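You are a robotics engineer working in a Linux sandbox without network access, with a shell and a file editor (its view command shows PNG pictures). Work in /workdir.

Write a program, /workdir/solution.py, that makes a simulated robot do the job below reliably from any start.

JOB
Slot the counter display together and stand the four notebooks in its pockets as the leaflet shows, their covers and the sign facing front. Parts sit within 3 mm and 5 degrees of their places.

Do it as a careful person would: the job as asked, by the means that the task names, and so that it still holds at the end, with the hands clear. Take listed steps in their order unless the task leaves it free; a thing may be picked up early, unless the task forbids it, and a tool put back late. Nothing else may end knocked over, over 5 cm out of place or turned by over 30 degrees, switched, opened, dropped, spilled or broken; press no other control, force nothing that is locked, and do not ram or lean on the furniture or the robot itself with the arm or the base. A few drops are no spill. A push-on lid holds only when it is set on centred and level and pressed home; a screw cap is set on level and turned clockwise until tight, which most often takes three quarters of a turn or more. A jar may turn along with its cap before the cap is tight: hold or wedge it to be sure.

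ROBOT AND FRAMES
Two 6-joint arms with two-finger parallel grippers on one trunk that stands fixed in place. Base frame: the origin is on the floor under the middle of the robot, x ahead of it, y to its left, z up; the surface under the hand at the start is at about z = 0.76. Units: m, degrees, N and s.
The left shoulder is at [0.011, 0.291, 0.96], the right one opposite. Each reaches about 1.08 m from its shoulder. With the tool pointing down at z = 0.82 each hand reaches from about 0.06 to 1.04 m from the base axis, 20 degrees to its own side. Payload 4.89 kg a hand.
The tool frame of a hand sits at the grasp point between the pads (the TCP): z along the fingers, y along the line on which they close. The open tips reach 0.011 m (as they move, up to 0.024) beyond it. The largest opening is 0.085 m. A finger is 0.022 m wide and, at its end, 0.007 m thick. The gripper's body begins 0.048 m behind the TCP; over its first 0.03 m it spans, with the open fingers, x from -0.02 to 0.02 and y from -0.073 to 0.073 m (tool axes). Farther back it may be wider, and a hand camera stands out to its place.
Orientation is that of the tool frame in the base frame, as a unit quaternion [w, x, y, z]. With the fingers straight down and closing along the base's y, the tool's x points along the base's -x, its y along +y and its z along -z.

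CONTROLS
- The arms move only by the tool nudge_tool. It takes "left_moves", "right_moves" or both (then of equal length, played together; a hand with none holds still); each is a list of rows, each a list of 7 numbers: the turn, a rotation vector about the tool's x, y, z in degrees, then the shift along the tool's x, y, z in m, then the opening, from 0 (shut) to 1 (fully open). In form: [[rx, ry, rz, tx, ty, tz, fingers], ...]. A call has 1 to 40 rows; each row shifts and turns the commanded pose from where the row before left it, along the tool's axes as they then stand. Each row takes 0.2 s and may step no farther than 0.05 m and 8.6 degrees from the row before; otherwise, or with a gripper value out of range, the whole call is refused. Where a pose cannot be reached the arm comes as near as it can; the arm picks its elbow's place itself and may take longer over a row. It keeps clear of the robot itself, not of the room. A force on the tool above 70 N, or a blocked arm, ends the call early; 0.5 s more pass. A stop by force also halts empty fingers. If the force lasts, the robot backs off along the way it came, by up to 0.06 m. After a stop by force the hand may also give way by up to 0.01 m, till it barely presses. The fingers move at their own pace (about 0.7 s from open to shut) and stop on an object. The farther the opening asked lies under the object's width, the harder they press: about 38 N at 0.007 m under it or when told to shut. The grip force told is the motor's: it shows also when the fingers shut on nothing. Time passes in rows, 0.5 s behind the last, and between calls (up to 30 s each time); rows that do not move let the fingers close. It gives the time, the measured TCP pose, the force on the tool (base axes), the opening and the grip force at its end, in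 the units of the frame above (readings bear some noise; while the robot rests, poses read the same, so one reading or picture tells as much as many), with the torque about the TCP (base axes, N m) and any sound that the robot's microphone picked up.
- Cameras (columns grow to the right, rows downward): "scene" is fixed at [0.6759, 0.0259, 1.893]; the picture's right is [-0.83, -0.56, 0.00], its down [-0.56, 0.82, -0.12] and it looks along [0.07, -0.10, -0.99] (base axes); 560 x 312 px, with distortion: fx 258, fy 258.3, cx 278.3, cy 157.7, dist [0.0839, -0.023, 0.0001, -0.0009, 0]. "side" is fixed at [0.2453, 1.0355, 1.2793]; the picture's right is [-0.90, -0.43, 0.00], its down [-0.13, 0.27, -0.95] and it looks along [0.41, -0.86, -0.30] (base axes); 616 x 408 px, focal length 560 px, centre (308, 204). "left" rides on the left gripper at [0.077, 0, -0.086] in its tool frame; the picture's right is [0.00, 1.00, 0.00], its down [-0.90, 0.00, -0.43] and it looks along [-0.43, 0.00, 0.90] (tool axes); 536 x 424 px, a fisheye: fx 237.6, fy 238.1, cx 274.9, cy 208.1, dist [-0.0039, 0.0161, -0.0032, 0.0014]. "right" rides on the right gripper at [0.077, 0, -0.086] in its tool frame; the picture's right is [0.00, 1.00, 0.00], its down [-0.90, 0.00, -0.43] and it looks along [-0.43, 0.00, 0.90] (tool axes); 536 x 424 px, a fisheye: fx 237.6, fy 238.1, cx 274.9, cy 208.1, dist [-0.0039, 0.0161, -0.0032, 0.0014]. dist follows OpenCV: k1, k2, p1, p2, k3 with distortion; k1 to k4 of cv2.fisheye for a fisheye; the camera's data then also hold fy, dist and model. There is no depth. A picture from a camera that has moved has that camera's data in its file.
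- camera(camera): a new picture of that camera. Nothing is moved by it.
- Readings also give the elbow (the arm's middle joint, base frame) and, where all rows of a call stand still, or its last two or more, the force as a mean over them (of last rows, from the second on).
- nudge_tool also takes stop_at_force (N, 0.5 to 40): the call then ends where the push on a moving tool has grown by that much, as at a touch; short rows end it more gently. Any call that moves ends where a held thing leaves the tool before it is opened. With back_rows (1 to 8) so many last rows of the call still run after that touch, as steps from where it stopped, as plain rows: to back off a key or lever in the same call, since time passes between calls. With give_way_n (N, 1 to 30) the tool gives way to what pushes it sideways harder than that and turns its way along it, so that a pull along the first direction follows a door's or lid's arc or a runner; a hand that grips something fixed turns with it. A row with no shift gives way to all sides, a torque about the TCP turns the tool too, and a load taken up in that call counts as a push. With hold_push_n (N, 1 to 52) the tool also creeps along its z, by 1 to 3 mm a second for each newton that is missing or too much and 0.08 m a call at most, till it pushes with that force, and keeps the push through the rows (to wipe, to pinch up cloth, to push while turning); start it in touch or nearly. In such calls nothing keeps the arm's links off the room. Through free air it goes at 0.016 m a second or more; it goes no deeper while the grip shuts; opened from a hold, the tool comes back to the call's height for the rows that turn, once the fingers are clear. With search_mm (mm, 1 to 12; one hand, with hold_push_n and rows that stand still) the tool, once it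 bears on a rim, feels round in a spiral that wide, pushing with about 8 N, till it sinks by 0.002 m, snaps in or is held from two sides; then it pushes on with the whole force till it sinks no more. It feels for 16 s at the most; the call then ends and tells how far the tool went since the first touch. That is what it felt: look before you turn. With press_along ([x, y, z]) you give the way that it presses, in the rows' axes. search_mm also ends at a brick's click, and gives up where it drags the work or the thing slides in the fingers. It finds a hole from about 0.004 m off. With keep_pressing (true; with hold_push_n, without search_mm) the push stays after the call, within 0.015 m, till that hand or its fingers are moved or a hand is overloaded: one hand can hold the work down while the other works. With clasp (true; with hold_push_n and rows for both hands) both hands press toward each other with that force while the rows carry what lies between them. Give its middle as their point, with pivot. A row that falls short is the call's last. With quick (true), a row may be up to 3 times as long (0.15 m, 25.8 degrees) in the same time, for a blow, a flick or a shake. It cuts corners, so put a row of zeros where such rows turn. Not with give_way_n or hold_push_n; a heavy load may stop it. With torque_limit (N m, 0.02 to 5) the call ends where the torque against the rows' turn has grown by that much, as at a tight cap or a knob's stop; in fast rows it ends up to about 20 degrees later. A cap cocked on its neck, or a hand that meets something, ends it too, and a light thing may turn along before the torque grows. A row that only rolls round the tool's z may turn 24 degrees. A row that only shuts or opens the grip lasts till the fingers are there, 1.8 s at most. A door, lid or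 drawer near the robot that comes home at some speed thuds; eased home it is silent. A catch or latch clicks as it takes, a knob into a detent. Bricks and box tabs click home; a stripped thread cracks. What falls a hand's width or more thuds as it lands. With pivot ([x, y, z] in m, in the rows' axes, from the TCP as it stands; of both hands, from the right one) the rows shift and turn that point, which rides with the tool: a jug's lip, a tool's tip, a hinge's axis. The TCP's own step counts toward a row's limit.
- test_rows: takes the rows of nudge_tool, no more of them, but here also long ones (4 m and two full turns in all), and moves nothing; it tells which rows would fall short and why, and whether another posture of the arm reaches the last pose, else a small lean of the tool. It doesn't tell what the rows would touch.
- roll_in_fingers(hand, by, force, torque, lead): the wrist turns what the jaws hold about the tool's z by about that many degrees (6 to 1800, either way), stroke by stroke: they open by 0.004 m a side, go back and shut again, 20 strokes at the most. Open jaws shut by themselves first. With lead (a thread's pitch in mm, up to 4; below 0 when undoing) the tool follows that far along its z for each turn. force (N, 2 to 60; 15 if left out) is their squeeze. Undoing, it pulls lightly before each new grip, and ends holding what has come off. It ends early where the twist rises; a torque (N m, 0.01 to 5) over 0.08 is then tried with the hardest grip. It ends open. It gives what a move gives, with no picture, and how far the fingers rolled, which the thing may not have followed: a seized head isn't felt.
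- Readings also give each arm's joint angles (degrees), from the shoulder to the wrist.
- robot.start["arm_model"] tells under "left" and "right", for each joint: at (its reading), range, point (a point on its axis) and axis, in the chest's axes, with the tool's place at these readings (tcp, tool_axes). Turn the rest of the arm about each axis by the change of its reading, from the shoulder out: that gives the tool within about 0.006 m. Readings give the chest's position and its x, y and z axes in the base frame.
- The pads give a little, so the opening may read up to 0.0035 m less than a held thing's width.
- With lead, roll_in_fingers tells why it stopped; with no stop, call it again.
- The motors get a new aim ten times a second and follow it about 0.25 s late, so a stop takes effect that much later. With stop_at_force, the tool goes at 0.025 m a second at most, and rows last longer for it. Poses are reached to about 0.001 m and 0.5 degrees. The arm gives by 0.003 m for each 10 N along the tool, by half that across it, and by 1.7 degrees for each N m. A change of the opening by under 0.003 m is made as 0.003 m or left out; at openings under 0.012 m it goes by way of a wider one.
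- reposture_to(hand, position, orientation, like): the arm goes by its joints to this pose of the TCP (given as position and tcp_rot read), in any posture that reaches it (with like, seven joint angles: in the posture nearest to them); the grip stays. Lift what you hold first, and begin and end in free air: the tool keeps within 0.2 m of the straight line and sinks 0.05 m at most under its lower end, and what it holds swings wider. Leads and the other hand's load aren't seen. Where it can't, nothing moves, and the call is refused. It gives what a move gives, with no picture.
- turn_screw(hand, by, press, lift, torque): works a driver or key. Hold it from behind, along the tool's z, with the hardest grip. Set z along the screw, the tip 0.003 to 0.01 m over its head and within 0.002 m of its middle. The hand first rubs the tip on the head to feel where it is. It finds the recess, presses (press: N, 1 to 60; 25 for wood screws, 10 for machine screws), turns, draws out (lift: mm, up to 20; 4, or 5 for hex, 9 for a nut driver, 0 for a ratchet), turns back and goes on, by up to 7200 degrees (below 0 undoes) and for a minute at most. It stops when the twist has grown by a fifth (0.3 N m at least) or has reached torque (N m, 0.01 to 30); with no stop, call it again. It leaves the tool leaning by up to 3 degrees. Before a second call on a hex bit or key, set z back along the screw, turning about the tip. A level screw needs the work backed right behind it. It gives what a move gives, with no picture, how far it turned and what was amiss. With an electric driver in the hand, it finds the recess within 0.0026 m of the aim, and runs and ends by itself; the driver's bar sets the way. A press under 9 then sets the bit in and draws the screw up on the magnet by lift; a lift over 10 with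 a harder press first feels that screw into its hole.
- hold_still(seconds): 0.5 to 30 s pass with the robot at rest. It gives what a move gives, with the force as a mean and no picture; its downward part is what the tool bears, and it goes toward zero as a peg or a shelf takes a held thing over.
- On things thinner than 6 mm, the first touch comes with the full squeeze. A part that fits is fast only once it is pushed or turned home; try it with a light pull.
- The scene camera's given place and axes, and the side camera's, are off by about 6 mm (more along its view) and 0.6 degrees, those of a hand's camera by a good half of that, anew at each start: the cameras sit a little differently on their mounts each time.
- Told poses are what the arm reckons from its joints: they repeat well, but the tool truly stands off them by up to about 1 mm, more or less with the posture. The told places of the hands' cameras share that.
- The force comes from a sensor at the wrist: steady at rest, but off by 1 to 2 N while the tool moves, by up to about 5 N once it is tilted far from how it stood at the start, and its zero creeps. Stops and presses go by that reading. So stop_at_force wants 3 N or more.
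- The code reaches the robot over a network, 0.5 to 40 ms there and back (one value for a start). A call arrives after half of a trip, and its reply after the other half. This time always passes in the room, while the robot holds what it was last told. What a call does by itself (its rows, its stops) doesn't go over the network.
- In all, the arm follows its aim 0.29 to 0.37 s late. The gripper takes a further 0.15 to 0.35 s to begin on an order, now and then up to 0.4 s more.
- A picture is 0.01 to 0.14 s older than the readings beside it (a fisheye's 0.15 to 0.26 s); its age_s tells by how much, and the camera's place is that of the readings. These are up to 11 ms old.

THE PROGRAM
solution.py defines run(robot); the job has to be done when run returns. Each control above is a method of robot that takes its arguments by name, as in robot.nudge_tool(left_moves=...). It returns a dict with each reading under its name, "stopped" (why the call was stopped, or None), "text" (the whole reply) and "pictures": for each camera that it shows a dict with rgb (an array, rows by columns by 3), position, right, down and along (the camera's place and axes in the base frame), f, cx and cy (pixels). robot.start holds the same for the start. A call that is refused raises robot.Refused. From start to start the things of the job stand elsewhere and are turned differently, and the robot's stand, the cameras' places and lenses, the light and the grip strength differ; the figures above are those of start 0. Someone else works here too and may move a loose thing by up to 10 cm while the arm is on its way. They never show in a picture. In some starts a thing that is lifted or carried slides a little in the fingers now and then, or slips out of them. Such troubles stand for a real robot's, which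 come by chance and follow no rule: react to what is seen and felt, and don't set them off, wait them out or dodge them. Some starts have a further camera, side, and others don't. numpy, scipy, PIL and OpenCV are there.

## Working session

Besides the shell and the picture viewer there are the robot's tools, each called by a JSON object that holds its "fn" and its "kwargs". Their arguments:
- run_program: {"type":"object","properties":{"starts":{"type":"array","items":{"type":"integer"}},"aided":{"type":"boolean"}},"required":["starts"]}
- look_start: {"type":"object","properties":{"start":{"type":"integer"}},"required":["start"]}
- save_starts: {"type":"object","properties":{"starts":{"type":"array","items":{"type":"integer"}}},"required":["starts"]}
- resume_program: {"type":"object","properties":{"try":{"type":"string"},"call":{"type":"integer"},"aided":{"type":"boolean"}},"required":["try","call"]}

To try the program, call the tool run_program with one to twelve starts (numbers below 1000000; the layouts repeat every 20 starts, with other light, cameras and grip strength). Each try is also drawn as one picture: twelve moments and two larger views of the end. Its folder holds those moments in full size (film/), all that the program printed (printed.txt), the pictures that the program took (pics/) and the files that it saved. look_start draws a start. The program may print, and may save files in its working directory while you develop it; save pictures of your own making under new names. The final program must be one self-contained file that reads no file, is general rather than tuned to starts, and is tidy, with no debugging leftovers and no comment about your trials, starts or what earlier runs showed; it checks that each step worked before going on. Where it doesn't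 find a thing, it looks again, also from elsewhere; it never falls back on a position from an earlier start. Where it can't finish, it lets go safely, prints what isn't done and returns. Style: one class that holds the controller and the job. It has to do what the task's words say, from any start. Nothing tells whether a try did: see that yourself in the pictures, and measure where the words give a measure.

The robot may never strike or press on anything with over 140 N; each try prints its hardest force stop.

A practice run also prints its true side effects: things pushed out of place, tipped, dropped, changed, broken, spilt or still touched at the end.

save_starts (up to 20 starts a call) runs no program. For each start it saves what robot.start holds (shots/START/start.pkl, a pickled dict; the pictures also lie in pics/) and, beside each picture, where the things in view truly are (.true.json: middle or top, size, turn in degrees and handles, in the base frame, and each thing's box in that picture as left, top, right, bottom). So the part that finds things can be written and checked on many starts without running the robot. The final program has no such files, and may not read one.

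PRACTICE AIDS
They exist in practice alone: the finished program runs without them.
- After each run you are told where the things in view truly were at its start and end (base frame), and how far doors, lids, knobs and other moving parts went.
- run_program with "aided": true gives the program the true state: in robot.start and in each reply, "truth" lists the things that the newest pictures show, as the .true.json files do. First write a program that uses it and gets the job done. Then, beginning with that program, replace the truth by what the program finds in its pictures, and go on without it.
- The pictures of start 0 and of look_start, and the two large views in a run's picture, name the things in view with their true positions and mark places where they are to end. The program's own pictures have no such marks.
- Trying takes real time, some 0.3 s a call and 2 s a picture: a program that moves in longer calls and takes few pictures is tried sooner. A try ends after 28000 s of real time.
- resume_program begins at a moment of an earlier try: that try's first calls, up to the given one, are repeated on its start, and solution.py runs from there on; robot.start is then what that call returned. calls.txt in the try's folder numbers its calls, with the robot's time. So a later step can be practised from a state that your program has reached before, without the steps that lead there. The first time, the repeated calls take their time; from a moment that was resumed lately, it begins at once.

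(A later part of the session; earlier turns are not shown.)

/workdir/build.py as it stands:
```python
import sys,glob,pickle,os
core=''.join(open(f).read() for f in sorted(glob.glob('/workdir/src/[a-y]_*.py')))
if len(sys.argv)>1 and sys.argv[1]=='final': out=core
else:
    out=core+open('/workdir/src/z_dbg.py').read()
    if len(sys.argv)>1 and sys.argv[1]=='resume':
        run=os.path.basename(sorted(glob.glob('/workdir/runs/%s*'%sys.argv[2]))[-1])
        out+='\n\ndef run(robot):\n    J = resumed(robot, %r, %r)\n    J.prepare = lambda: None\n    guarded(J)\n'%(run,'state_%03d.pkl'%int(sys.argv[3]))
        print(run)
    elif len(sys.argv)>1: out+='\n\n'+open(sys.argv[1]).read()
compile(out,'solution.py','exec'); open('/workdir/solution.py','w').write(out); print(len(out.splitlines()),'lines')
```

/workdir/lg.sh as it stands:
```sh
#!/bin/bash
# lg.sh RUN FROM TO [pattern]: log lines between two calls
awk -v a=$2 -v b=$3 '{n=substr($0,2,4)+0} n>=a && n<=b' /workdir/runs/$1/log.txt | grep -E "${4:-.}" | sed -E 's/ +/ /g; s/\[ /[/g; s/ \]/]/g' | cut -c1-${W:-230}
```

```bash
cd /workdir && ls runs/046_start117 | grep state; W=170 ./lg.sh 046_start117 380 420 | head -80; sed -n 1,304p src/z_dbg.py
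```

```text
state_033.pkl
state_062.pkl
state_093.pkl
state_122.pkl
state_135.pkl
state_150.pkl
state_163.pkl
state_177.pkl
state_188.pkl
state_226.pkl
state_264.pkl
state_288.pkl
state_323.pkl
state_349.pkl
state_376.pkl
state_390.pkl
state_401.pkl
state_424.pkl
state_445.pkl
state_455.pkl
state_469.pkl
state_486.pkl
state_505.pkl
state_520.pkl
state_end.pkl
[382 1249s] locate notebook rack True agree [0.9 0.76] sup [0.79 0.83 0.79] moved [-0.15 0.35 -1.19] [0.05 -0.05 -0.1] vs truth [0.43 0.36 -0.91] yaw -0.5 tilt 0 case 63
[385 1258s] locate notebook rack True agree [0.91 0.76] sup [0.62 0.84 0.83] moved [0.29 -0.96 0.03] [-0.09 -0.04 -0.22] vs truth [-0.53 0.29 -0.88] yaw -0.7 tilt 0 case 
[388 1264s] grip right x 0 z 0 lean 0 flip 1 gap 7.2 force 38.0 final True
[390 1272s] send right 25 {} err [138.51 -25.65 -47.67] [3.18 4.48 6.67] F [0.1 -0.9 0.4] gap 0.0 stopped in row 12 (right hand): the held thing left the tool; the comman
[390 1272s] !!! FAIL RuntimeError('the purple notebook left the fingers')
[390 1272s] === MOVE purple notebook to base right x 0 z 0 lean -15 flip 1 cost 0.50
[401 1302s] locate base True agree [0.74 0.73] sup [0.77 0.46 0.81 0.83 0.77 0.7 0.72 0.76 0.93] moved [0.05 -0.57 0.91] [-0.06 0.06 0.07] vs truth [0.25 -0.64 -0.06] yaw
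[401 1302s] locate notebook rack True agree [0.91 0.71] sup [0.74 0.83] moved [-0.03 -0.06 0.77] [0.18 0.03 0.21] vs truth [-0.65 0.34 -0.11] yaw 0.5 tilt 0 case 66
[401 1302s] locate cheek rack True agree [0.93 0.68] sup [0.71] moved [0.34 -0.49 0.26] [-0.03 0.01 0.22] vs truth [-1.42 0.91 -0.13] yaw 0.4 tilt 0 case 67
[401 1302s] !!! hunt purple notebook True at [804.32 -154.9 762.45] normal [0. 0. -1.] up [0.91 -0.41 0.] sup 0.85 vs truth [0.32 0.1 -1.55] yaw 0.1 tilt 90 case 68
[401 1302s] !!! slide right [773.52 -125.01 790.16] [0. 0. -1.] [138.58 -57.4 0.] 0.004
[410 1366s] touch_down right [-0.32 -0.09 0.54] [-0.9 -0.9 1.7]
[411 1374s] send right 36 {'stop_at_force': 25} err [-0.66 -0.59 -4.1] [-0.11 0. 0.08] F [-3.5 -0.3 8.] gap 0.0 []
[412 1376s] send right 7 {} err [-1.06 -0.54 4.] [0.03 -0. 0.06] F [-0.2 -1.6 -0.5] gap 0.0 []


# ================================================================ DEBUG APPENDIX (not in the final program)
import os, pickle, sys, time, traceback
np.set_printoptions(precision=2, suppress=True, linewidth=200)
LOG = []


def all_bodies(J):
    return [J.base] + J.racks + J.parts + [J.leaflet]


def all_seats(J):
    return [s for r in J.racks for s in r.seats] + [p.home for p in J.parts]


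def dump_state(J):
    B, S = all_bodies(J), all_seats(J)
    idx = lambda L, x: next((i for i, y in enumerate(L) if y is x), None)
    return dict(bodies=[dict(pose=b.pose.copy(), on=idx(B, b.on), seat=idx(S, getattr(b, 'seat', None)), done=getattr(b, 'done', None), flat=getattr(b, 'play', None) is FLAT_PLAY) for b in B],
                used=[idx(B, b) for b in J.bodies], table=J.table, aim=dict(J.aim), opening=dict(J.opening),
                held={h: v and dict(vars(v), part=idx(B, v.part)) for h, v in J.held.items()},
                mounts={h: m.pose.copy() for h, m in J.mounts.items()},
                reading={k: v for k, v in J.reading.items() if k not in ('pictures', 'truth')})


def load_state(J, d):
    B, S = all_bodies(J), all_seats(J)
    for b, e in zip(B, d['bodies']):
        b.pose, b.on = e['pose'].copy(), None if e['on'] is None else B[e['on']]
        if e['done'] is not None:
            b.seat, b.done = None if e['seat'] is None else S[e['seat']], e['done']
            b.play = FLAT_PLAY if e.get('flat') else FREE_PLAY
    J.bodies = [B[i] for i in d['used']]
    J.table, J.aim, J.opening, J.reading = d['table'], dict(d['aim']), dict(d['opening']), d['reading']
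    J.held = {h: v and Record(**dict(v, part=B[v['part']])) for h, v in d['held'].items()}
    for h in HANDS:
        J.mounts[h].pose = d['mounts'][h].copy()


def yaw_of(pose):
    return np.degrees(np.arctan2(pose[1, 0], pose[0, 0]))


def mmdeg(pose):
    s = to_step(pose)
    return '%s %s' % (s[:3] / MM, s[3:] / DEG)


class Spy:
    def __init__(self, robot):
        self.robot, self.start, self.Refused, self.n, self.truth, self.t = robot, robot.start, robot.Refused, 0, None, 0
        self.known = {}

    def __getattr__(self, name):
        def call(**k):
            r = getattr(self.robot, name)(**k)
            self.n += 1
            self.t = r.get('time', self.t)
            if r.get('truth'):
                self.truth = r['truth']
                for t in self.truth:
                    if 'holder' in t['name'] or 'base' in t['name']:
                        old = self.known.get(t['name'], t)
                        if np.linalg.norm(np.subtract(t['centre'], old['centre'])) > 0.0035 or abs(t['yaw'] - old['yaw']) > 1.5:
                            LOG.append('[%3d %4.0fs] ### MOVED %s %s %s -> %s %s' % (self.n, self.t, t['name'], old['centre'], old['yaw'], t['centre'], t['yaw']))
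                    self.known[t['name']] = t
            return r
        return call


class Debug(DisplayBuilder):
    depth, npic, ncase = 0, 0, 0

    def log(self, *a):
        line = '[%3d %4.0fs] ' % (self.robot.n, self.robot.t) + ' '.join(map(str, a))
        LOG.append(line)
        if '!!!!' in line or 'LOST' in line or 'Traceback' in line:
            print(line[:330], flush=True)

    def case(self, kind, state, **more):
        if hasattr(self, "run_dir"):
            return
        self.ncase += 1
        pickle.dump(dict(kind=kind, before=state, after=dump_state(self), **more), open('case_%03d_%s.pkl' % (self.ncase, kind), 'wb'))

    def look(self, hand):
        view = super().look(hand)
        self.npic += 1
        view.index = self.npic
        lens = dict(view.lens, rgb=cv2.imencode('.png', view.lens['rgb'])[1])
        pickle.dump(dict(lens=lens, hand=hand, balls=view.balls, truth=self.robot.truth), open('view_%03d.pkl' % self.npic, 'wb'))
        return view

    def send(self, paths, **options):
        r = super().send(paths, **options)
        for hand, poses in paths.items():
            e = inverse(poses[-1]) @ self.tool(hand)
            d, a = apart(poses[-1], self.tool(hand))
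            lines = [l for l in self.reading['text'].split('\n') if l.split(':')[0] not in self.reading and l.strip()]
            if getattr(self, 'tipping', None) and len(paths) == 2:
                self.log('  arc', hand, self.force(hand), (r or '')[:50], self.tool(hand)[:3, 3] / MM, self.where(self.tipping))
            elif (r and not (options.get('stop_at_force') and 'changed by' in r and (self.held[hand] or not self.opening[hand]))) or (not r and (d > 2.5 * MM or a > 0.8)) or lines:
                self.log('  send', hand, len(poses), {k: v for k, v in options.items() if k != 'press_along'}, 'err', mmdeg(e), 'F', self.force(hand), 'gap %.1f' % (self.gap(hand) / MM), (r or '')[:110], [l[:200] for l in lines if not r or r not in l])
        return r

    def versus(self, body):
        if not self.robot.truth:
            return ''
        key = body.name.replace('rack', 'holder').split()
        c = carry(body.pose, (body.shape.low + body.shape.high) / 2)
        T = [t for t in self.robot.truth if key[-1] in t['name'] and (key[0] in t['name'] or key[-1] == 'cheek') and ('holder' in t['name']) == ('holder' in key)]
        if not T:
            return ''
        t = min(T, key=lambda t: np.linalg.norm(c - t['centre']))
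        return 'vs truth %s yaw %.1f tilt %s' % ((c - t['centre']) / MM, (yaw_of(body.pose) - t['yaw'] + 45) % 90 - 45, t.get('tilt'))

    def find(self, views, body, near=None):
        s = dump_state(self)
        r = super().find(views, body, near)
        self.case('find', s, views=[v.index for v in views], body=body.name, near=near)
        self.log('find', body.name, 'score %.2f' % r, body.pose[:3, 3] / MM, '%.1f' % yaw_of(body.pose), self.versus(body), 'case', self.ncase)
        return r

    def locate(self, views, body):
        s, p = dump_state(self), body.pose
        r = super().locate(views, body)
        self.case('locate', s, views=[v.index for v in views], body=body.name)
        m = family(body, self.bodies)
        self.log('locate', body.name, r, 'agree', agreement(views, m, self.bodies, np.eye(4)[None])[:, 0], 'sup', np.array([b.support for b in m]), 'moved', mmdeg(inverse(p) @ body.pose), self.versus(body), 'case', self.ncase)
        return r

    def calibrate(self, hand):
        s, n = dump_state(self), self.npic
        try:
            return super().calibrate(hand)
        finally:
            self.case('calibrate', s, views=list(range(n + 1, self.npic + 1)), hand=hand)
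            self.log('calibrate', hand, mmdeg(self.mounts[hand].pose), 'base', self.base.pose[:3, 3] / MM, 'sup %.2f' % self.base.support, self.versus(self.base), 'case', self.ncase)

    def measure_hold(self, hand, seat):
        s, n, hold = dump_state(self), self.npic, self.held[hand]
        p, b = hold.pose, seat.on.pose
        try:
            super().measure_hold(hand, seat)
        finally:
            self.case('hold', s, views=list(range(n + 1, self.npic + 1)), hand=hand, seat=[i for i, x in enumerate(all_seats(self)) if x is seat][0])
            part = hold.part
            self.log('hold', part.name, 'vs seat', mmdeg(inverse(seat.on.pose @ seat.pose) @ part.pose), '| in hand', mmdeg(inverse(p) @ hold.pose), '| holder', mmdeg(inverse(b) @ seat.on.pose), 'sup %.2f %.2f' % (part.support, seat.on.support), 'case', self.ncase)

    def lower(self, hand, seat, level, force):
        f, part = self.force(hand), self.held[hand].part
        super().lower(hand, seat, level, force)
        self.log('lower', force, 'vs seat', mmdeg(inverse(seat.on.pose @ seat.pose) @ part.pose), 'dF', self.force(hand) - f)

    def pressing_way(self, hand, part, corner, rise):
        w = super().pressing_way(hand, part, corner, rise)
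        joints, ease = solve_joints(self.arms[hand], w)
        self.log('way', hand, part.name, 'z', w[2][:3, 2], 'y', w[2][:3, 1], 'tip', carry(inverse(self.base.pose) @ w[2], (0, 0, finger_tip(0))) / MM, 'room', self.clearances(hand, joints, 0.0, self.robot_balls(OTHER[hand]), part).min(1) / MM)
        return w

    def draw_out(self, hand, seat):
        f = self.held[hand].unloaded
        super().draw_out(hand, seat)
        self.log('draw_out', bool(self.held[hand]), 'dF', self.force(hand) - f)

    def straighten(self, part):
        self.log('!!! straighten', part.name, mmdeg(inverse(part.seat.on.pose @ part.seat.pose) @ part.pose), self.versus(part))
        return super().straighten(part)

    def press(self, tools, force):
        r = super().press(tools, force)
        self.log('press', force / MM, r / MM, *['%s %.1f d %s F %s' % (h, (inverse(t) @ self.tool(h))[2, 3] / t[2, 2] / MM, (self.tool(h) - t)[:2, 3] / MM, self.force(h)) for h, t in tools.items()], (self.reading['stopped'] or '')[:34])
        return r

    def seated(self, views, part):
        s = dump_state(self)
        r = super().seated(views, part)
        self.case('seated', s, views=[v.index for v in views], body=part.name)
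        self.log('seated', part.name, r, mmdeg(inverse(part.seat.on.pose @ part.seat.pose) @ part.pose), 'sup %.2f' % part.support, self.versus(part), 'case', self.ncase)
        return r

    def finals(self, word):
        self.robot.camera(camera='scene')
        T = self.robot.truth or []
        T = T + [t for k, t in self.robot.known.items() if all(u['name'] != k for u in T)]
        B = [t for t in T if t['name'] == 'display base']
        for p in self.parts if B else []:
            home = shift(*B[0]['centre'][:2], TABLE) @ turn('z', B[0]['yaw'] + 90) @ p.home.pose
            c = carry(home, (p.shape.low + p.shape.high) / 2)
            t = min(T, key=lambda t: np.linalg.norm(c - t['centre']) + (p.name.split()[-1] not in t['name']))
            self.log(word, p.name, (t['centre'] - c) / MM, 'tilt', t.get('tilt'), t['foot_top_z'])

    def settle(self):
        pickle.dump(dump_state(self), open('state_%03d.pkl' % self.robot.n, 'wb'))
        self.log('=== SETTLE')
        self.finals('before')
        super().settle()

    def get_past(self, hand, seat):
        r = super().get_past(hand, seat)
        self.log('!!! get_past', r)
        return r

    def grip(self, part, plan):
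        hand = plan.hand
        try:
            super().grip(part, plan)
        except RuntimeError:
            self.log('missed gap %.1f' % (self.gap(hand) / MM))
            raise
        g = self.held[hand].grasp
        self.log('grip', hand, 'x %d z %d lean %d flip %d' % (g[0, 3] / MM, (g[2, 3] - part.shape.high[2]) / MM, round(np.degrees(np.arctan2(g[0, 2], -g[2, 2]))), g[1, 1] < 0), 'gap %.1f force %s' % (self.gap(hand) / MM, self.reading[hand + '_grasp_force']), 'final', plan.final)

    def hunt(self, views, part, spot):
        s = dump_state(self)
        r = super().hunt(views, part, spot)
        self.case('trace', s, views=[v.index for v in views], body=part.name, spot=spot)
        pickle.dump(dump_state(self), open('state_%03d.pkl' % self.robot.n, 'wb'))
        self.log('!!! hunt', part.name, r, 'at', (part.pose @ part.middle)[:3, 3] / MM, 'normal', part.pose[:3, 1], 'up', part.pose[:3, 2], 'sup %.2f' % part.support, self.versus(part), 'case', self.ncase)
        return r

    def sight(self, views, part):
        s, p = dump_state(self), part.pose @ part.middle
        r = super().sight(views, part)
        if True:
            self.case('sight', s, views=[v.index for v in views], body=part.name)
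            self.log('sight', r, part.name, mmdeg(inverse(p) @ part.pose @ part.middle), 'match %.2f sup %.2f' % (self.match(views, [part]), part.support), self.versus(part), 'case', self.ncase)
        return r

    def tip_up(self, part, plan):
        self.log('!!! tip_up', plan.hand, 'along', plan.tipping.hinge[:3, 0], 'cost %.2f' % plan.cost, 'final', plan.grip.final, 'stop z', plan.stop[0][:3, 2], 'y', plan.stop[0][:3, 1], 'push z', plan.push[0][:3, 2], 'y', plan.push[0][:3, 1])
        self.tipping = part
        try:
            super().tip_up(part, plan)
        finally:
            self.tipping = None

    def where(self, part):
        key = part.name.split()
        T = [t for t in self.robot.truth or [] if key[-1] in t['name'] and (key[0] in t['name'] or key[-1] == 'cheek') and 'holder' not in t['name']]
        t = T and min(T, key=lambda t: np.linalg.norm((part.pose @ part.middle)[:3, 3] - t['centre']))
        return t and (t['centre'], t.get('tilt'), t['yaw'], t['foot_top_z'])

    def touch_down(self, hand, tool, clear):
        super().touch_down(hand, tool, clear)
        self.log('touch_down', hand, (self.tool(hand) - tool)[:3, 3] / MM, self.force(hand))

    def take(self, part, plan):
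        self.log('take', plan.hand, 'edges' if plan.kind.sink else 'faces', 'F', self.force('left'), self.force('right'))
        super().take(part, plan)

    def drag(self, plan):
        self.log('!!! drag', plan.hand, plan.start[:3, 3] / MM, plan.start[:3, 2], plan.start[:3, 1], plan.step / MM, plan.press)
        super().drag(plan)

    def hand_over(self, giver, seat):
        pickle.dump(dump_state(self), open('state_%03d.pkl' % self.robot.n, 'wb'))
        self.log('!!! hand_over from', giver)
        super().hand_over(giver, seat)

    def move(self, part, seat):
        pickle.dump(dump_state(self), open('state_%03d.pkl' % self.robot.n, 'wb'))
        plan = self.plan_grasp(part, seat)
        g = getattr(plan, 'grasp', np.eye(4))
        self.log('=== MOVE', part.name, 'to', seat.on.name, getattr(plan, 'hand', None), 'x %d z %d lean %d flip %d cost %.2f' % (g[0, 3] / MM, (g[2, 3] - part.shape.high[2]) / MM, round(np.degrees(np.arctan2(g[0, 2], -g[2, 2]))), g[1, 1] < 0, plan.cost))
        try:
            return super().move(part, seat)
        except Exception as e:
            self.log('!!! FAIL', repr(e))
            raise


def guarded(J):
    try:
        J.work()
    except Exception:
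        J.log(traceback.format_exc())
    pickle.dump(dump_state(J), open('state_end.pkl', 'wb'))
    try:
        J.finals('final')
    except Exception:
        print(traceback.format_exc())
    J.log('END')
    sys.stdout.flush()
    open('log.txt', 'w').write('\n'.join(LOG) + '\n')


def run(robot):
    pickle.dump({k: v for k, v in robot.start.items()}, open('start.pkl', 'wb'))
    guarded(Debug(Spy(robot)))


def resumed(robot, run, state):
    start = pickle.load(open('/workdir/runs/%s/start.pkl' % run, 'rb'))
    spy = Spy(robot)
    spy.start = start
    J = Debug(spy)
    pickle.dump(start, open('start.pkl', 'wb'))
    d = pickle.load(open('/workdir/runs/%s/%s' % (run, state), 'rb'))
    load_state(J, d.get('after', d))
    if state.startswith('state_') and state[6:9].isdigit():
        spy.n = int(state[6:9])
    return J
```

```bash
cd /workdir && python3 build.py resume 046_start117 390
```

```text
046_start117
2672 lines
```

{"fn": "resume_program", "kwargs": {"try": "046_start117", "call": 390, "aided": true}}

```text
start 117: the program ran to its end; ended at 2149 s after 266 calls; force stops 0; side effects: none; picture: runs/051_start117/film.png
truly, at the start (base frame, m): plywood cheek middle [0.662, -0.049, 0.816], turned -96.0 degrees; plywood cheek middle [0.658, -0.089, 0.816], turned -96.0 degrees; plywood cheek middle [0.654, -0.129, 0.816], turned -96.0 degrees; low cross panel middle [0.544, 0.441, 0.795], turned -114.0 degrees; medium cross panel middle [0.59, 0.421, 0.808], turned -114.0 degrees; tall cross panel middle [0.635, 0.401, 0.82], turned -114.0 degrees; display sign middle [0.678, 0.382, 0.881], turned -114.0 degrees; green display notebook middle [0.625, -0.229, 0.841], turned -102.0 degrees; purple display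 notebook middle [0.674, -0.24, 0.841], turned -102.0 degrees; red display notebook middle [0.723, -0.251, 0.841], turned -102.0 degrees; orange display notebook middle [0.772, -0.261, 0.841], turned -102.0 degrees; panel holder middle [0.613, 0.411, 0.775], turned -114.0 degrees; cheek holder middle [0.658, -0.089, 0.773], turned -96.0 degrees; notebook holder middle [0.699, -0.245, 0.781], turned -102.0 degrees; display base middle [0.7, 0.12, 0.785], turned -90.0 degrees
truly, at the end (base frame, m): plywood cheek middle [0.7, 0.222, 0.812], turned -90.0 degrees; plywood cheek middle [0.7, 0.119, 0.812], turned -90.0 degrees; plywood cheek middle [0.7, 0.016, 0.812], turned -90.0 degrees; low cross panel middle [0.668, 0.12, 0.808], turned -90.0 degrees; medium cross panel middle [0.685, 0.119, 0.82], turned -90.0 degrees; tall cross panel middle [0.7, 0.119, 0.833], turned -90.0 degrees; display sign middle [0.73, 0.119, 0.893], turned -90.0 degrees; green display notebook middle [0.677, 0.068, 0.853], turned -90.0 degrees; purple display notebook middle [0.693, 0.069, 0.883], turned -90.0 degrees; red display notebook middle [0.679, 0.172, 0.853], turned -90.0 degrees; orange display notebook middle [0.692, 0.171, 0.883], turned -90.0 degrees; panel holder middle [0.612, 0.411, 0.775], turned -114.0 degrees; notebook holder middle [0.699, -0.245, 0.781], turned -103.0 degrees
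the fingers missed the purple notebook; trying again
the fingers missed the purple notebook; trying again
The display is complete.
```

```bash
cd /workdir && W=200 ./lg.sh 051_start117 390 700 | cut -c1-220 | head -120
```

```text
[390 0s] === MOVE purple notebook to base right x 0 z 0 lean -15 flip 1 cost 0.50
[399 1298s] locate base True agree [0.76 0.73] sup [0.75 0.45 0.8 0.83 0.76 0.7 0.72 0.75 0.89] moved [-0.08 -0.56 0.86] [-0.07 0.07 -0.02] vs truth [0.13 -0.62 -0.11] yaw -0.2 tilt 0 case 1
[399 1298s] locate notebook rack True agree [0.9 0.7] sup [0.72 0.84] moved [-0.03 -0.12 0.71] [0.17 0.05 0.19] vs truth [-0.7 0.35 -0.17] yaw 0.5 tilt 0 case 2
[399 1298s] locate cheek rack True agree [0.91 0.68] sup [0.71] moved [0.27 -0.51 0.09] [-0.02 0. 0.26] vs truth [-1.48 0.89 -0.3] yaw 0.4 tilt 0 case 3
[399 1298s] !!! hunt purple notebook True at [804.18 -154.78 762.44] normal [0. -0. -1.] up [0.91 -0.4 0.] sup 0.85 vs truth [0.18 0.22 -1.56] yaw 0.1 tilt 90 case 4
[399 1298s] !!! tip_up left along [0.91 -0.4 0.] cost 2.71 final False stop z [-0.14 -0.31 -0.94] y [0.38 0.86 -0.34] push z [-0.06 0.03 -1.] y [0.4 0.91 0.]
[404 1336s] touch_down left [0.55 -0.78 -0.46] [1.2 0.8 -0.1]
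[410 1371s] touch_down right [0.52 0.15 1.05] [0. -1.2 0.7]
[412 1375s] arc right [6.4 -3.7 0.1] [874.8 -186.8 784.8] ([0.797, -0.152, 0.764], 90, -114.0, [0.76, 0.767])
[412 1375s] arc left [-4.9 4.4 1.4] [723. -111.1 786.6] ([0.797, -0.152, 0.764], 90, -114.0, [0.76, 0.767])
[413 1377s] arc right [7. -4.5 3.8] [861.6 -180.9 853.4] ([0.79, -0.149, 0.798], 61, -114.0, [0.76, 0.836])
[413 1377s] arc left [-4.6 3.5 0.2] [722.1 -111.1 785.3] ([0.79, -0.149, 0.798], 61, -114.0, [0.76, 0.836])
[414 1379s] arc right [4.9 -4.9 8.2] [829.1 -166.7 897.7] ([0.774, -0.142, 0.819], 39, -114.0, [0.76, 0.878])
[414 1379s] arc left [-4.2 1.5 0.6] [721.2 -110.6 785.] ([0.774, -0.142, 0.819], 39, -114.0, [0.76, 0.878])
[415 1381s] arc right [3.2 -0.7 12.] [780.8 -145.2 922.3] ([0.75, -0.131, 0.831], 15, -114.0, [0.76, 0.903])
[415 1381s] arc left [-1.9 2. -1.3] [719.6 -110.7 788.8] ([0.75, -0.131, 0.831], 15, -114.0, [0.76, 0.903])
[416 1383s] send left 3 {} err [1.22 -3.11 -3.24] [0.38 0.19 0.15] F [-4.7 2. 1.1] gap 20.0 []
[417 1384s] send left 4 {} err [0.9 3.15 3.65] [0.22 -0.02 -0.09] F [0.9 0.9 -1.] gap 20.0 []
[417 1384s] take left faces F [0.9 0.9 -1.] [3.3 -1.7 12.6]
[421 1414s] sight True purple notebook [-1.06 0.62 -6.67] [-1.66 -0.76 -0.91] match 0.58 sup 0.55 vs truth [-1.38 1.03 -6.58] yaw -0.6 tilt 15 case 5
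[423 1419s] send left 14 {'stop_at_force': 6} err [-1.02 -0.24 -1.77] [-0. 0.21 0.09] F [2. 0. 0.1] gap 20.0 stopped in row 14 (left hand): the force on the tool changed by as much as was asked; the c
[424 1421s] missed gap 20.0
[424 1421s] !!! FAIL RuntimeError('the fingers missed the purple notebook')
[424 1421s] === MOVE purple notebook to base right x 0 z 0 lean 0 flip 1 cost 0.22
[426 1430s] send right 12 {'stop_at_force': 8} err [-0.07 -0.68 -5.99] [-0.24 -0.44 0.] F [-1. -0.4 0.3] gap 0.0 []
[439 1464s] locate base True agree [0.73 0.7] sup [0.75 0.61 0.67 0.71 0.72 0.77 0.74 0.76 0.79] moved [0.53 0.59 -0.33] [-0.09 -0.18 -0.08] vs truth [0.59 0. -0.44] yaw -0.3 tilt 0 case 6
[439 1464s] locate notebook rack True agree [0.89 0.72] sup [0.74 0.87] moved [0.31 0.2 0.01] [0.02 0. 0.04] vs truth [-0.59 -0. -0.16] yaw 0.5 tilt 0 case 7
[439 1464s] locate cheek rack True agree [0.94 0.71] sup [0.66] moved [1.06 -0.17 0.25] [-0.06 -0.04 -0.13] vs truth [-0.45 0.63 -0.05] yaw 0.3 tilt 0 case 8
[439 1464s] !!! hunt purple notebook True at [807.85 -157.14 762.45] normal [0. -0. -1.] up [0.91 -0.41 0.] sup 0.74 vs truth [-0.15 -0.14 -1.55] yaw -0.4 tilt 90 case 9
[439 1464s] !!! tip_up left along [0.91 -0.41 0.] cost 2.69 final False stop z [0. 0. -1.] y [0.41 0.91 0.] push z [0.08 0.34 -0.94] y [0.93 0.31 0.19]
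[445 1502s] touch_down left [-0.23 -0.46 0.95] [1.6 1.7 0.1]
[451 1544s] touch_down right [0.7 0.16 5.3] [-0.4 -1.1 0.2]
[453 1548s] arc right [3.4 -3. 3.4] [872.9 -195.7 788.7] ([0.803, -0.155, 0.764], 90, -114.0, [0.76, 0.767])
[453 1548s] arc left [-0.4 3.4 0.2] [726.2 -120.7 787.3] ([0.803, -0.155, 0.764], 90, -114.0, [0.76, 0.767])
[454 1550s] arc right [0. -1.5 -0.6] [857.9 -188.2 853.1] ([0.804, -0.155, 0.764], 90, -114.0, [0.76, 0.767])
[454 1550s] arc left [1.9 1.8 0.5] [725.8 -120.6 786.5] ([0.804, -0.155, 0.764], 90, -114.0, [0.76, 0.767])
[455 1552s] arc right [0.4 -1.4 -0.2] [824.8 -172.7 892.4] ([0.804, -0.155, 0.764], 90, -114.0, [0.76, 0.767])
[455 1552s] arc left [1.6 1.8 0.] [723.8 -120.3 785.8] ([0.804, -0.155, 0.764], 90, -114.0, [0.76, 0.767])
[456 1554s] arc right [-0.6 -1.2 0.4] [778.6 -152.3 910.5] ([0.804, -0.155, 0.764], 90, -114.0, [0.76, 0.767])
[456 1554s] arc left [1. 1.7 0.3] [722.3 -119.2 786.2] ([0.804, -0.155, 0.764], 90, -114.0, [0.76, 0.767])
[458 1557s] take left faces F [1.8 1.7 -1.] [-0.8 -1.4 0.4]
[462 1580s] sight False purple notebook [-0. -0. 0.] [-0. 0. -0.] match 0.25 sup 0.31 vs truth [-53.34 24.17 67.07] yaw -0.4 tilt 90 case 10
[467 1590s] missed gap 20.0
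[467 1590s] !!! FAIL RuntimeError('the fingers missed the purple notebook')
[467 1590s] === MOVE purple notebook to base right x 0 z 0 lean 0 flip 1 cost 0.22
[470 1605s] send left 28 {} err [0.8 -1.5 -2.2] [-0.23 0.23 -0.34] F [2. 1.9 0.4] gap 20.0 []
[483 1637s] locate base True agree [0.74 0.71] sup [0.76 0.63 0.71 0.68 0.75 0.73 0.75 0.78 0.77] moved [-0.07 -0.1 0.14] [0.04 -0.01 0.] vs truth [0.52 -0.12 -0.3] yaw -0.2 tilt 0 case 11
[483 1637s] locate notebook rack True agree [0.9 0.72] sup [0.74 0.86] moved [0.05 -0.09 -0.08] [-0.05 0.02 -0.04] vs truth [-0.67 -0.04 -0.24] yaw 0.5 tilt 0 case 12
[483 1637s] locate cheek rack True agree [0.94 0.71] sup [0.68] moved [0.11 -0.04 -0.12] [0.01 0.01 -0.05] vs truth [-0.35 0.58 -0.17] yaw 0.2 tilt 0 case 13
[483 1637s] !!! hunt purple notebook True at [803.83 -155.64 762.42] normal [0. -0. -1.] up [0.91 -0.41 0.] sup 0.73 vs truth [-0.17 -0.64 -1.58] yaw -0.3 tilt 90 case 14
[483 1637s] !!! tip_up left along [0.91 -0.41 0.] cost 2.69 final False stop z [-0.14 -0.31 -0.94] y [0.39 0.86 -0.34] push z [-0.06 0.03 -1.] y [0.41 0.91 0.]
[488 1673s] touch_down left [-0.14 -0.32 -0.16] [1.8 0.8 -0.2]
[493 1707s] touch_down right [0.55 0.34 1.06] [-1.1 -0.8 0.7]
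[495 1711s] arc right [8.5 -5.1 0.8] [875. -188.2 785.] ([0.797, -0.153, 0.764], 90, -114.0, [0.76, 0.767])
[495 1711s] arc left [-5.1 4.2 2.] [724.2 -111.3 787.1] ([0.797, -0.153, 0.764], 90, -114.0, [0.76, 0.767])
[496 1713s] arc right [6.6 -4.6 3.5] [862.1 -182. 853.8] ([0.79, -0.15, 0.798], 61, -114.0, [0.76, 0.837])
[496 1713s] arc left [-4.1 3.7 -0.3] [723.5 -111.3 785.4] ([0.79, -0.15, 0.798], 61, -114.0, [0.76, 0.837])
[497 1715s] arc right [4.9 -2.7 8.2] [829.2 -166.7 898.4] ([0.773, -0.142, 0.82], 37, -114.0, [0.76, 0.88])
[497 1715s] arc left [-4.4 1.4 0.9] [721.6 -110.5 785.] ([0.773, -0.142, 0.82], 37, -114.0, [0.76, 0.88])
[498 1717s] arc right [1.8 -2.9 11.4] [781.6 -145. 922.1] ([0.749, -0.131, 0.832], 14, -114.0, [0.76, 0.904])
[498 1717s] arc left [-2.4 3.4 0.9] [720.2 -109.2 786.] ([0.749, -0.131, 0.832], 14, -114.0, [0.76, 0.904])
[499 1719s] send left 3 {} err [1.87 -0.65 -1.57] [-0.16 0.1 0.12] F [0.9 1.2 2.4] gap 20.4 []
[500 1720s] take left faces F [1.3 0.4 -1.] [2.6 -1.8 12.4]
[504 1756s] sight True purple notebook [-0.44 -1.39 2.17] [-1.17 -0.29 0.12] match 0.76 sup 0.78 vs truth [0.5 1.02 1.48] yaw -0.1 tilt 13 case 15
[507 1762s] grip left x -42 z -104 lean 45 flip 0 gap 7.2 force 38.1 final False
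[512 1779s] draw_out True dF [-0.1 -0.6 -1.3]
[512 1779s] !!! hand_over from left
[519 1799s] sight True purple notebook [1.13 0.49 -2.17] [-0.53 0.56 0.09] match 0.77 sup 0.75 vs truth [-0.11 0.47 0.16] yaw 0.0 tilt 22 case 16
[519 1799s] take right faces F [1.2 0.3 -1.1] [0. -2. -1.2]
[523 1816s] sight True purple notebook [0.44 -0.13 3.55] [0.09 0.23 -0.06] match 0.69 sup 0.81 vs truth [0.8 -1.31 3.27] yaw -0.0 tilt 22 case 17
[526 1822s] grip right x 0 z 0 lean 0 flip 1 gap 7.2 force 37.3 final True
[534 1845s] hold purple notebook vs seat [-0.07 1.14 116.8] [0.25 -0.29 -0.28] | in hand [0.17 0.1 -3.81] [0.05 -0.38 0.13] | holder [0.05 0.39 -0.13] [0.07 -0.09 0.17] sup 0.80 0.82 case 18
[537 1849s] hold purple notebook vs seat [-1.14 1.11 78.62] [0.13 0.24 -0.14] | in hand [-0.3 0.2 -0.16] [-0.06 -0.08 0.02] | holder [0.01 -0.04 -0.01] [-0.04 0.02 -0.12] sup 0.74 0.83 case 19
[540 1851s] hold purple notebook vs seat [-0.12 0.13 78.06] [0.07 0.21 -0.23] | in hand [0.22 0.01 0.27] [-0.05 -0.01 -0.03] | holder [0.18 -0.25 0.05] [0.02 -0.02 0.05] sup 0.79 0.83 case 20
[541 1854s] lower 4 vs seat [-0.21 0.3 65.16] [0.07 0.21 -0.23] dF [0.3 -0.5 0.6]
[542 1861s] lower 4 vs seat [-0.94 0.47 0.75] [0.15 0.13 -0.23] dF [0. 0.5 1.]
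[546 1866s] seated purple notebook True [-1.13 1.2 -0.17] [-0.01 0.1 -0.22] sup 0.89 vs truth [1.44 0.37 -0.97] yaw -0.4 tilt 0 case 21
[546 1866s] === MOVE orange notebook to base right x 0 z -4 lean -30 flip 1 cost 0.33
[551 1880s] locate notebook rack True agree [0.88 0.64] sup [0.78 0.68] moved [-1. 0.68 -0.26] [-0.14 -0.08 -0.16] vs truth [0.28 0.8 -0.5] yaw 0.3 tilt 0 case 22
[554 1888s] locate notebook rack True agree [0.84 0.71] sup [0.79 0.79] moved [0.18 -0.03 0.16] [-0.08 -0.05 0.22] vs truth [0.24 0.64 -0.33] yaw 0.5 tilt 0 case 23
[557 1894s] grip right x 0 z -4 lean -30 flip 1 gap 7.2 force 37.8 final True
[565 1918s] hold orange notebook vs seat [1.73 0.76 119.91] [0.06 -0.21 0.22] | in hand [1.27 0.18 0.08] [0.01 -0.15 0.2] | holder [-0.81 0.5 -0.3] [0.03 0.02 -0.08] sup 0.86 0.86 case 24
[568 1922s] hold orange notebook vs seat [0.4 -0.61 78.39] [-0.14 -0.04 -0.51] | in hand [-0.4 -0.24 0.09] [-0.23 0.15 -0.2] | holder [0.16 0.18 -0.08] [-0.02 -0. 0.01] sup 0.76 0.75 case 25
[571 1924s] hold orange notebook vs seat [0.38 -0.22 78.12] [-0.05 -0.12 -0.04] | in hand [0.04 0.26 0.08] [0.11 -0.1 0.05] | holder [-0.05 -0.08 0.16] [-0.02 0.01 0.09] sup 0.80 0.79 case 26
[572 1927s] lower 4 vs seat [-0.11 0.27 65.12] [-0.05 -0.12 -0.04] dF [0. -0.6 0.]
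[573 1934s] lower 4 vs seat [0.22 0.7 0.62] [0.03 -0.04 -0.06] dF [-0.7 0.1 1.2]
[577 1939s] seated orange notebook True [0.19 0.41 0.02] [-0.18 0.09 0.33] sup 0.82 vs truth [0.58 0.62 -0.71] yaw 0.1 tilt 0 case 27
[577 1939s] === MOVE sign to base left x 0 z 0 lean 0 flip 1 cost 0.10
[580 1950s] locate panel rack True agree [0.92 0.74] sup [0.79 0.82] moved [0.43 0.56 0.84] [0.04 -0. -0.06] vs truth [0.53 -0.51 -0.19] yaw 0.0 tilt 0 case 28
[585 1962s] locate panel rack True agree [0.97 0.83] sup [0.77 0.88] moved [0.07 -0.35 -0.56] [0.02 0.01 -0.] vs truth [0.18 -0.43 -0.75] yaw 0.0 tilt 0 case 29
[588 1968s] grip left x 0 z 0 lean 0 flip 1 gap 4.0 force 34.6 final True
[594 1987s] hold sign vs seat [-0.54 -0.34 124.92] [0.02 -0.29 -0.34] | in hand [-0.55 -0.26 -0.25] [0.12 -0.03 -0.02] | holder [-0.06 -0.71 -0.07] [0.03 0.03 0.18] sup 0.84 0.80 case 30
[597 1991s] hold sign vs seat [1.66 0.2 82.8] [-0. -0.23 0.06] | in hand [0.21 0.01 0.11] [0.01 0.04 -0.09] | holder [0.22 -0.12 0.01] [-0.02 -0.03 0.08] sup 0.88 0.74 case 31
[600 1993s] hold sign vs seat [0.55 0.1 82.36] [0. -0.28 0.08] | in hand [-0.24 0.22 -0.18] [0.01 -0.04 0.02] | holder [0.04 -0.04 -0.04] [0.01 -0.01 -0.01] sup 0.87 0.71 case 32
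[601 1997s] lower 4 vs seat [0.65 -0.62 70.66] [0. -0.28 0.08] dF [0.1 0.3 0.4]
[602 2004s] send left 31 {'stop_at_force': 13} err [0.84 0.3 -2.54] [0.08 -0.29 0.05] F [1.7 -1.8 5.7] gap 4.0 []
[602 2004s] lower 13 vs seat [-0.13 -0.36 0.16] [0.08 0.12 -0.] dF [-0.1 -3.2 6.5]
[604 2009s] send left 13 {'stop_at_force': 4} err [-0.66 -0.61 2.6] [-0.02 -0.09 0.03] F [1.6 1.6 -0.1] gap 12.0 []
[607 2018s] way left sign z [0. -0.21 -0.98] y [0. 0.98 -0.21] tip [30. 112.47 244.9] room [30. 30. 30.]
[609 2024s] way right sign z [0. 0.21 -0.98] y [-0. 0.98 0.21] tip [30. -112.47 244.9] room [30. 30. 30.]
[614 2039s] send left 12 {'stop_at_force': 40} err [-0.09 -2.08 -9.05] [0.3 -0.27 0.24] F [0.3 1.1 18.8] gap 0.0 []
[614 2039s] send right 12 {'stop_at_force': 40} err [-0.83 2.08 -8.57] [-0.17 -0.53 0.06] F [0.7 -1.1 14.6] gap 0.0 []
[614 2039s] press [0. 0. -9.] [0.25 -0.24] left 0.3 d [0.09 -0.16] F [0.3 1.1 18.8] right -0.2 d [0.82 0.25] F [0.7 -1.1 14.6] 
[616 2042s] === SETTLE
[617 2042s] before left cheek [0. -1. 0.] tilt 1 [0.764, 0.86]
[617 2042s] before middle cheek [0. -1. 0.] tilt 1 [0.764, 0.86]
[617 2042s] before right cheek [0. -1. 0.] tilt 1 [0.764, 0.86]
[617 2042s] before low panel [0. 0. 0.5] tilt 1 [0.78, 0.837]
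[617 2042s] before medium panel [0. -1. -0.] tilt 1 [0.78, 0.86]
[617 2042s] before tall panel [0. 0. 2.5] tilt 1 [0.781, 0.889]
[617 2042s] before green notebook [1.25 -0.5 0.] tilt 0 [0.78, 0.926]
[617 2042s] before red notebook [-4.75 0.5 0.] tilt 6 [0.78, 0.926]
[617 2042s] before purple notebook [1.25 0.5 0.] tilt 0 [0.81, 0.956]
[617 2042s] before orange notebook [0.25 -0.5 0.] tilt 0 [0.81, 0.956]
[617 2042s] before sign [0. -1. 0.5] tilt 0 [0.78, 1.005]
[617 2042s] way left tall panel z [0. -0.56 -0.83] y [0. 0.83 -0.56] tip [0. 113.13 124.24] room [18.85 9.3 9.3]
[618 2047s] way right tall panel z [0. 0.47 -0.88] y [-0.5 0.76 0.41] tip [-3. -112.99 124.47] room [20.58 7.51 6.81]
[621 2057s] send left 12 {'stop_at_force': 40} err [-0.17 -4.36 -7.29] [0.92 -0.57 -0.09] F [0. -0.9 16.5] gap 0.0 []
[621 2057s] send right 12 {'stop_at_force': 40} err [-1.49 1.35 -7.68] [-0.64 -0.57 -0.32] F [-0.8 -3.8 15.6] gap 0.0 []
[621 2057s] press [0. 0. -9.] [-0.21 -0.3] left -0.2 d [0.17 0.46] F [0. -0.9 16.5] right -0.3 d [0.6 -1.91] F [-0.8 -3.8 15.6] 
```

View /workdir/runs/051_start117/film.png

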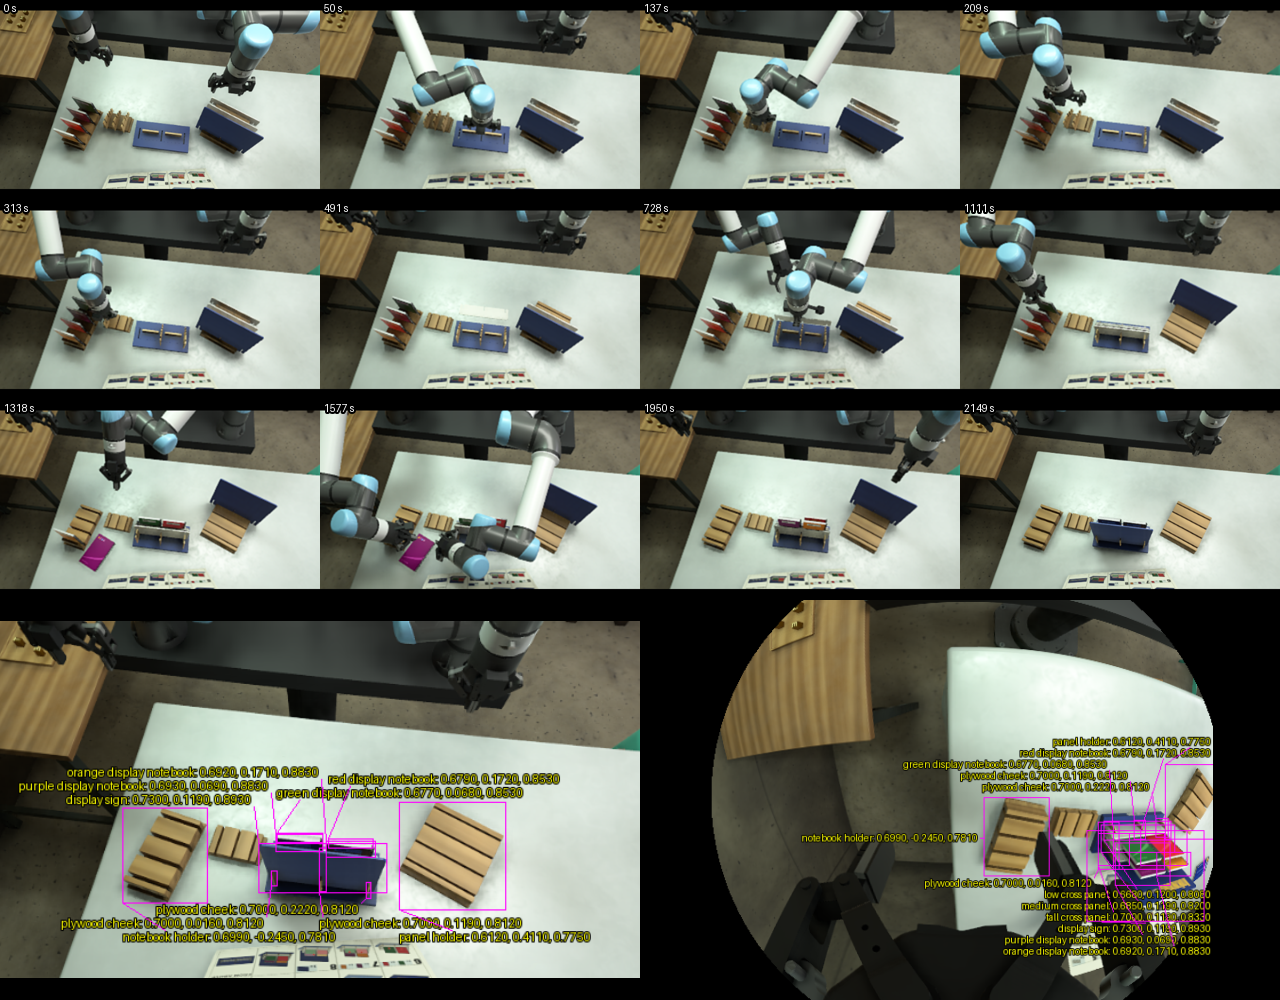

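```bash
cd /workdir && W=230 ./lg.sh 051_start117 621 700 | grep -v 'send\|way ' | head -60
```

```text
[621 2057s] press [0. 0. -9.] [-0.21 -0.3] left -0.2 d [0.17 0.46] F [0. -0.9 16.5] right -0.3 d [0.6 -1.91] F [-0.8 -3.8 15.6] 
[627 2071s] press [0. 0. -9.] [-0.29 -0.32] left -0.3 d [1.24 0.45] F [1. -0.5 19.1] right -0.3 d [0.38 -0.81] F [-4.4 -3.6 18.] 
[633 2085s] press [0. 0. -9.] [-0.01 -0.5] left -0.0 d [1.22 0.55] F [0. -0.7 18.2] right -0.5 d [0.96 -0.05] F [-0.3 -1.2 14.6] 
[638 2095s] locate base True agree [0.81 0.75] sup [0.67 0.61 0.55 0.86 0.73 0.78 0.65 0.56 0.43 0.59 0.82 0.74] moved [0.12 0.83 0.07] [0.1 0.08 -0.] vs truth [0.38 0.27 -0.75] yaw -0.0 tilt 0 case 33
[638 2095s] seated green notebook True [0.27 0.56 -0.26] [-0.08 -0.1 -0.21] sup 0.74 vs truth [-0.21 0.51 -1.06] yaw -0.2 tilt 0 case 34
[638 2095s] seated red notebook False [-0.55 -0.57 0.41] [4.31 -0.12 1.12] sup 0.81 vs truth [-1.87 0.29 -0.42] yaw 1.1 tilt 5 case 35
[638 2095s] seated purple notebook True [-0.38 0.01 0.06] [-0.1 -0.06 -0.46] sup 0.74 vs truth [-0.72 0.04 -0.76] yaw -0.5 tilt 0 case 36
[638 2095s] seated orange notebook True [-0.73 -0.31 0.69] [0.2 0.33 1.67] sup 0.79 vs truth [-0.39 0.91 0.05] yaw 1.7 tilt 0 case 37
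[640 2100s] locate base True agree [0.78 0.73] sup [0.62 0.6 0.53 0.69 0.71 0.78 0.81 0.54 0.38 0.53 0.81 0.65] moved [0.13 -0.3 -0.64] [-0.01 -0.02 -0.08] vs truth [0.48 -0.02 -1.38] yaw -0.1 tilt 0 case 38
[640 2100s] seated red notebook False [-0.98 0.11 -0.31] [4.1 -0.03 0.07] sup 0.79 vs truth [-0.78 0.41 -1.73] yaw -0.0 tilt 5 case 39
[642 2105s] locate base True agree [0.83 0.76] sup [0.68 0.53 0.58 0.8 0.79 0.74 0.79 0.5 0.47 0.54 0.85 0.76] moved [0.24 0.93 0.36] [-0.01 -0.01 0.58] vs truth [0.71 0.91 -0.96] yaw 0.5 tilt 0 case 40
[642 2105s] seated red notebook False [-0.04 0.62 0.32] [4.54 -0.27 0.43] sup 0.76 vs truth [-1.1 0.41 -0.77] yaw 0.9 tilt 5 case 41
[642 2105s] seated red notebook False [-1.31 1.25 0.2] [4.73 0.06 0.67] sup 0.83 vs truth [-0.64 0.8 -0.7] yaw 0.7 tilt 5 case 42
[642 2105s] !!! straighten red notebook [-1.31 1.25 0.2] [4.73 0.06 0.67] vs truth [-0.64 0.8 -0.7] yaw 0.7 tilt 5
[642 2105s] !!! drag right [657.11 172.42 950.38] [0.26 0. -0.97] [-0.97 0. -0.26] [11.9 0.14 0.] 0.002
[647 2120s] touch_down right [0.49 -0.12 -1.78] [-0.2 -1.4 0.4]
[652 2138s] locate base True agree [0.85 0.73] sup [0.57 0.55 0.52 0.81 0.77 0.81 0.71 0.48 0.54 0.52 0.83 0.73] moved [0.23 -0.12 -0.26] [-0.12 0. -0.14] vs truth [0.62 0.27 -1.1] yaw -0.1 tilt 0 case 43
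[652 2138s] seated red notebook True [-0.07 0.28 0.23] [-0.94 -0.24 -0.19] sup 0.78 vs truth [-1.09 0.08 -0.8] yaw -0.3 tilt 0 case 44
[656 2149s] final left cheek [0. -1. 0.] tilt 1 [0.764, 0.86]
[656 2149s] final middle cheek [0. -1. 0.] tilt 1 [0.764, 0.86]
[656 2149s] final right cheek [0. -1. 0.] tilt 1 [0.764, 0.861]
[656 2149s] final low panel [0. 0. 0.5] tilt 0 [0.78, 0.835]
[656 2149s] final medium panel [1. -1. -0.] tilt 0 [0.78, 0.86]
[656 2149s] final tall panel [0. -1. 0.5] tilt 1 [0.78, 0.885]
[656 2149s] final green notebook [1.25 -0.5 0.] tilt 0 [0.78, 0.926]
[656 2149s] final red notebook [3.25 0.5 0.] tilt 0 [0.78, 0.926]
[656 2149s] final purple notebook [1.25 0.5 0.] tilt 0 [0.81, 0.956]
[656 2149s] final orange notebook [0.25 -0.5 0.] tilt 0 [0.81, 0.956]
[656 2149s] final sign [0. -1. 0.5] tilt 0 [0.78, 1.005]
[656 2149s] END
```

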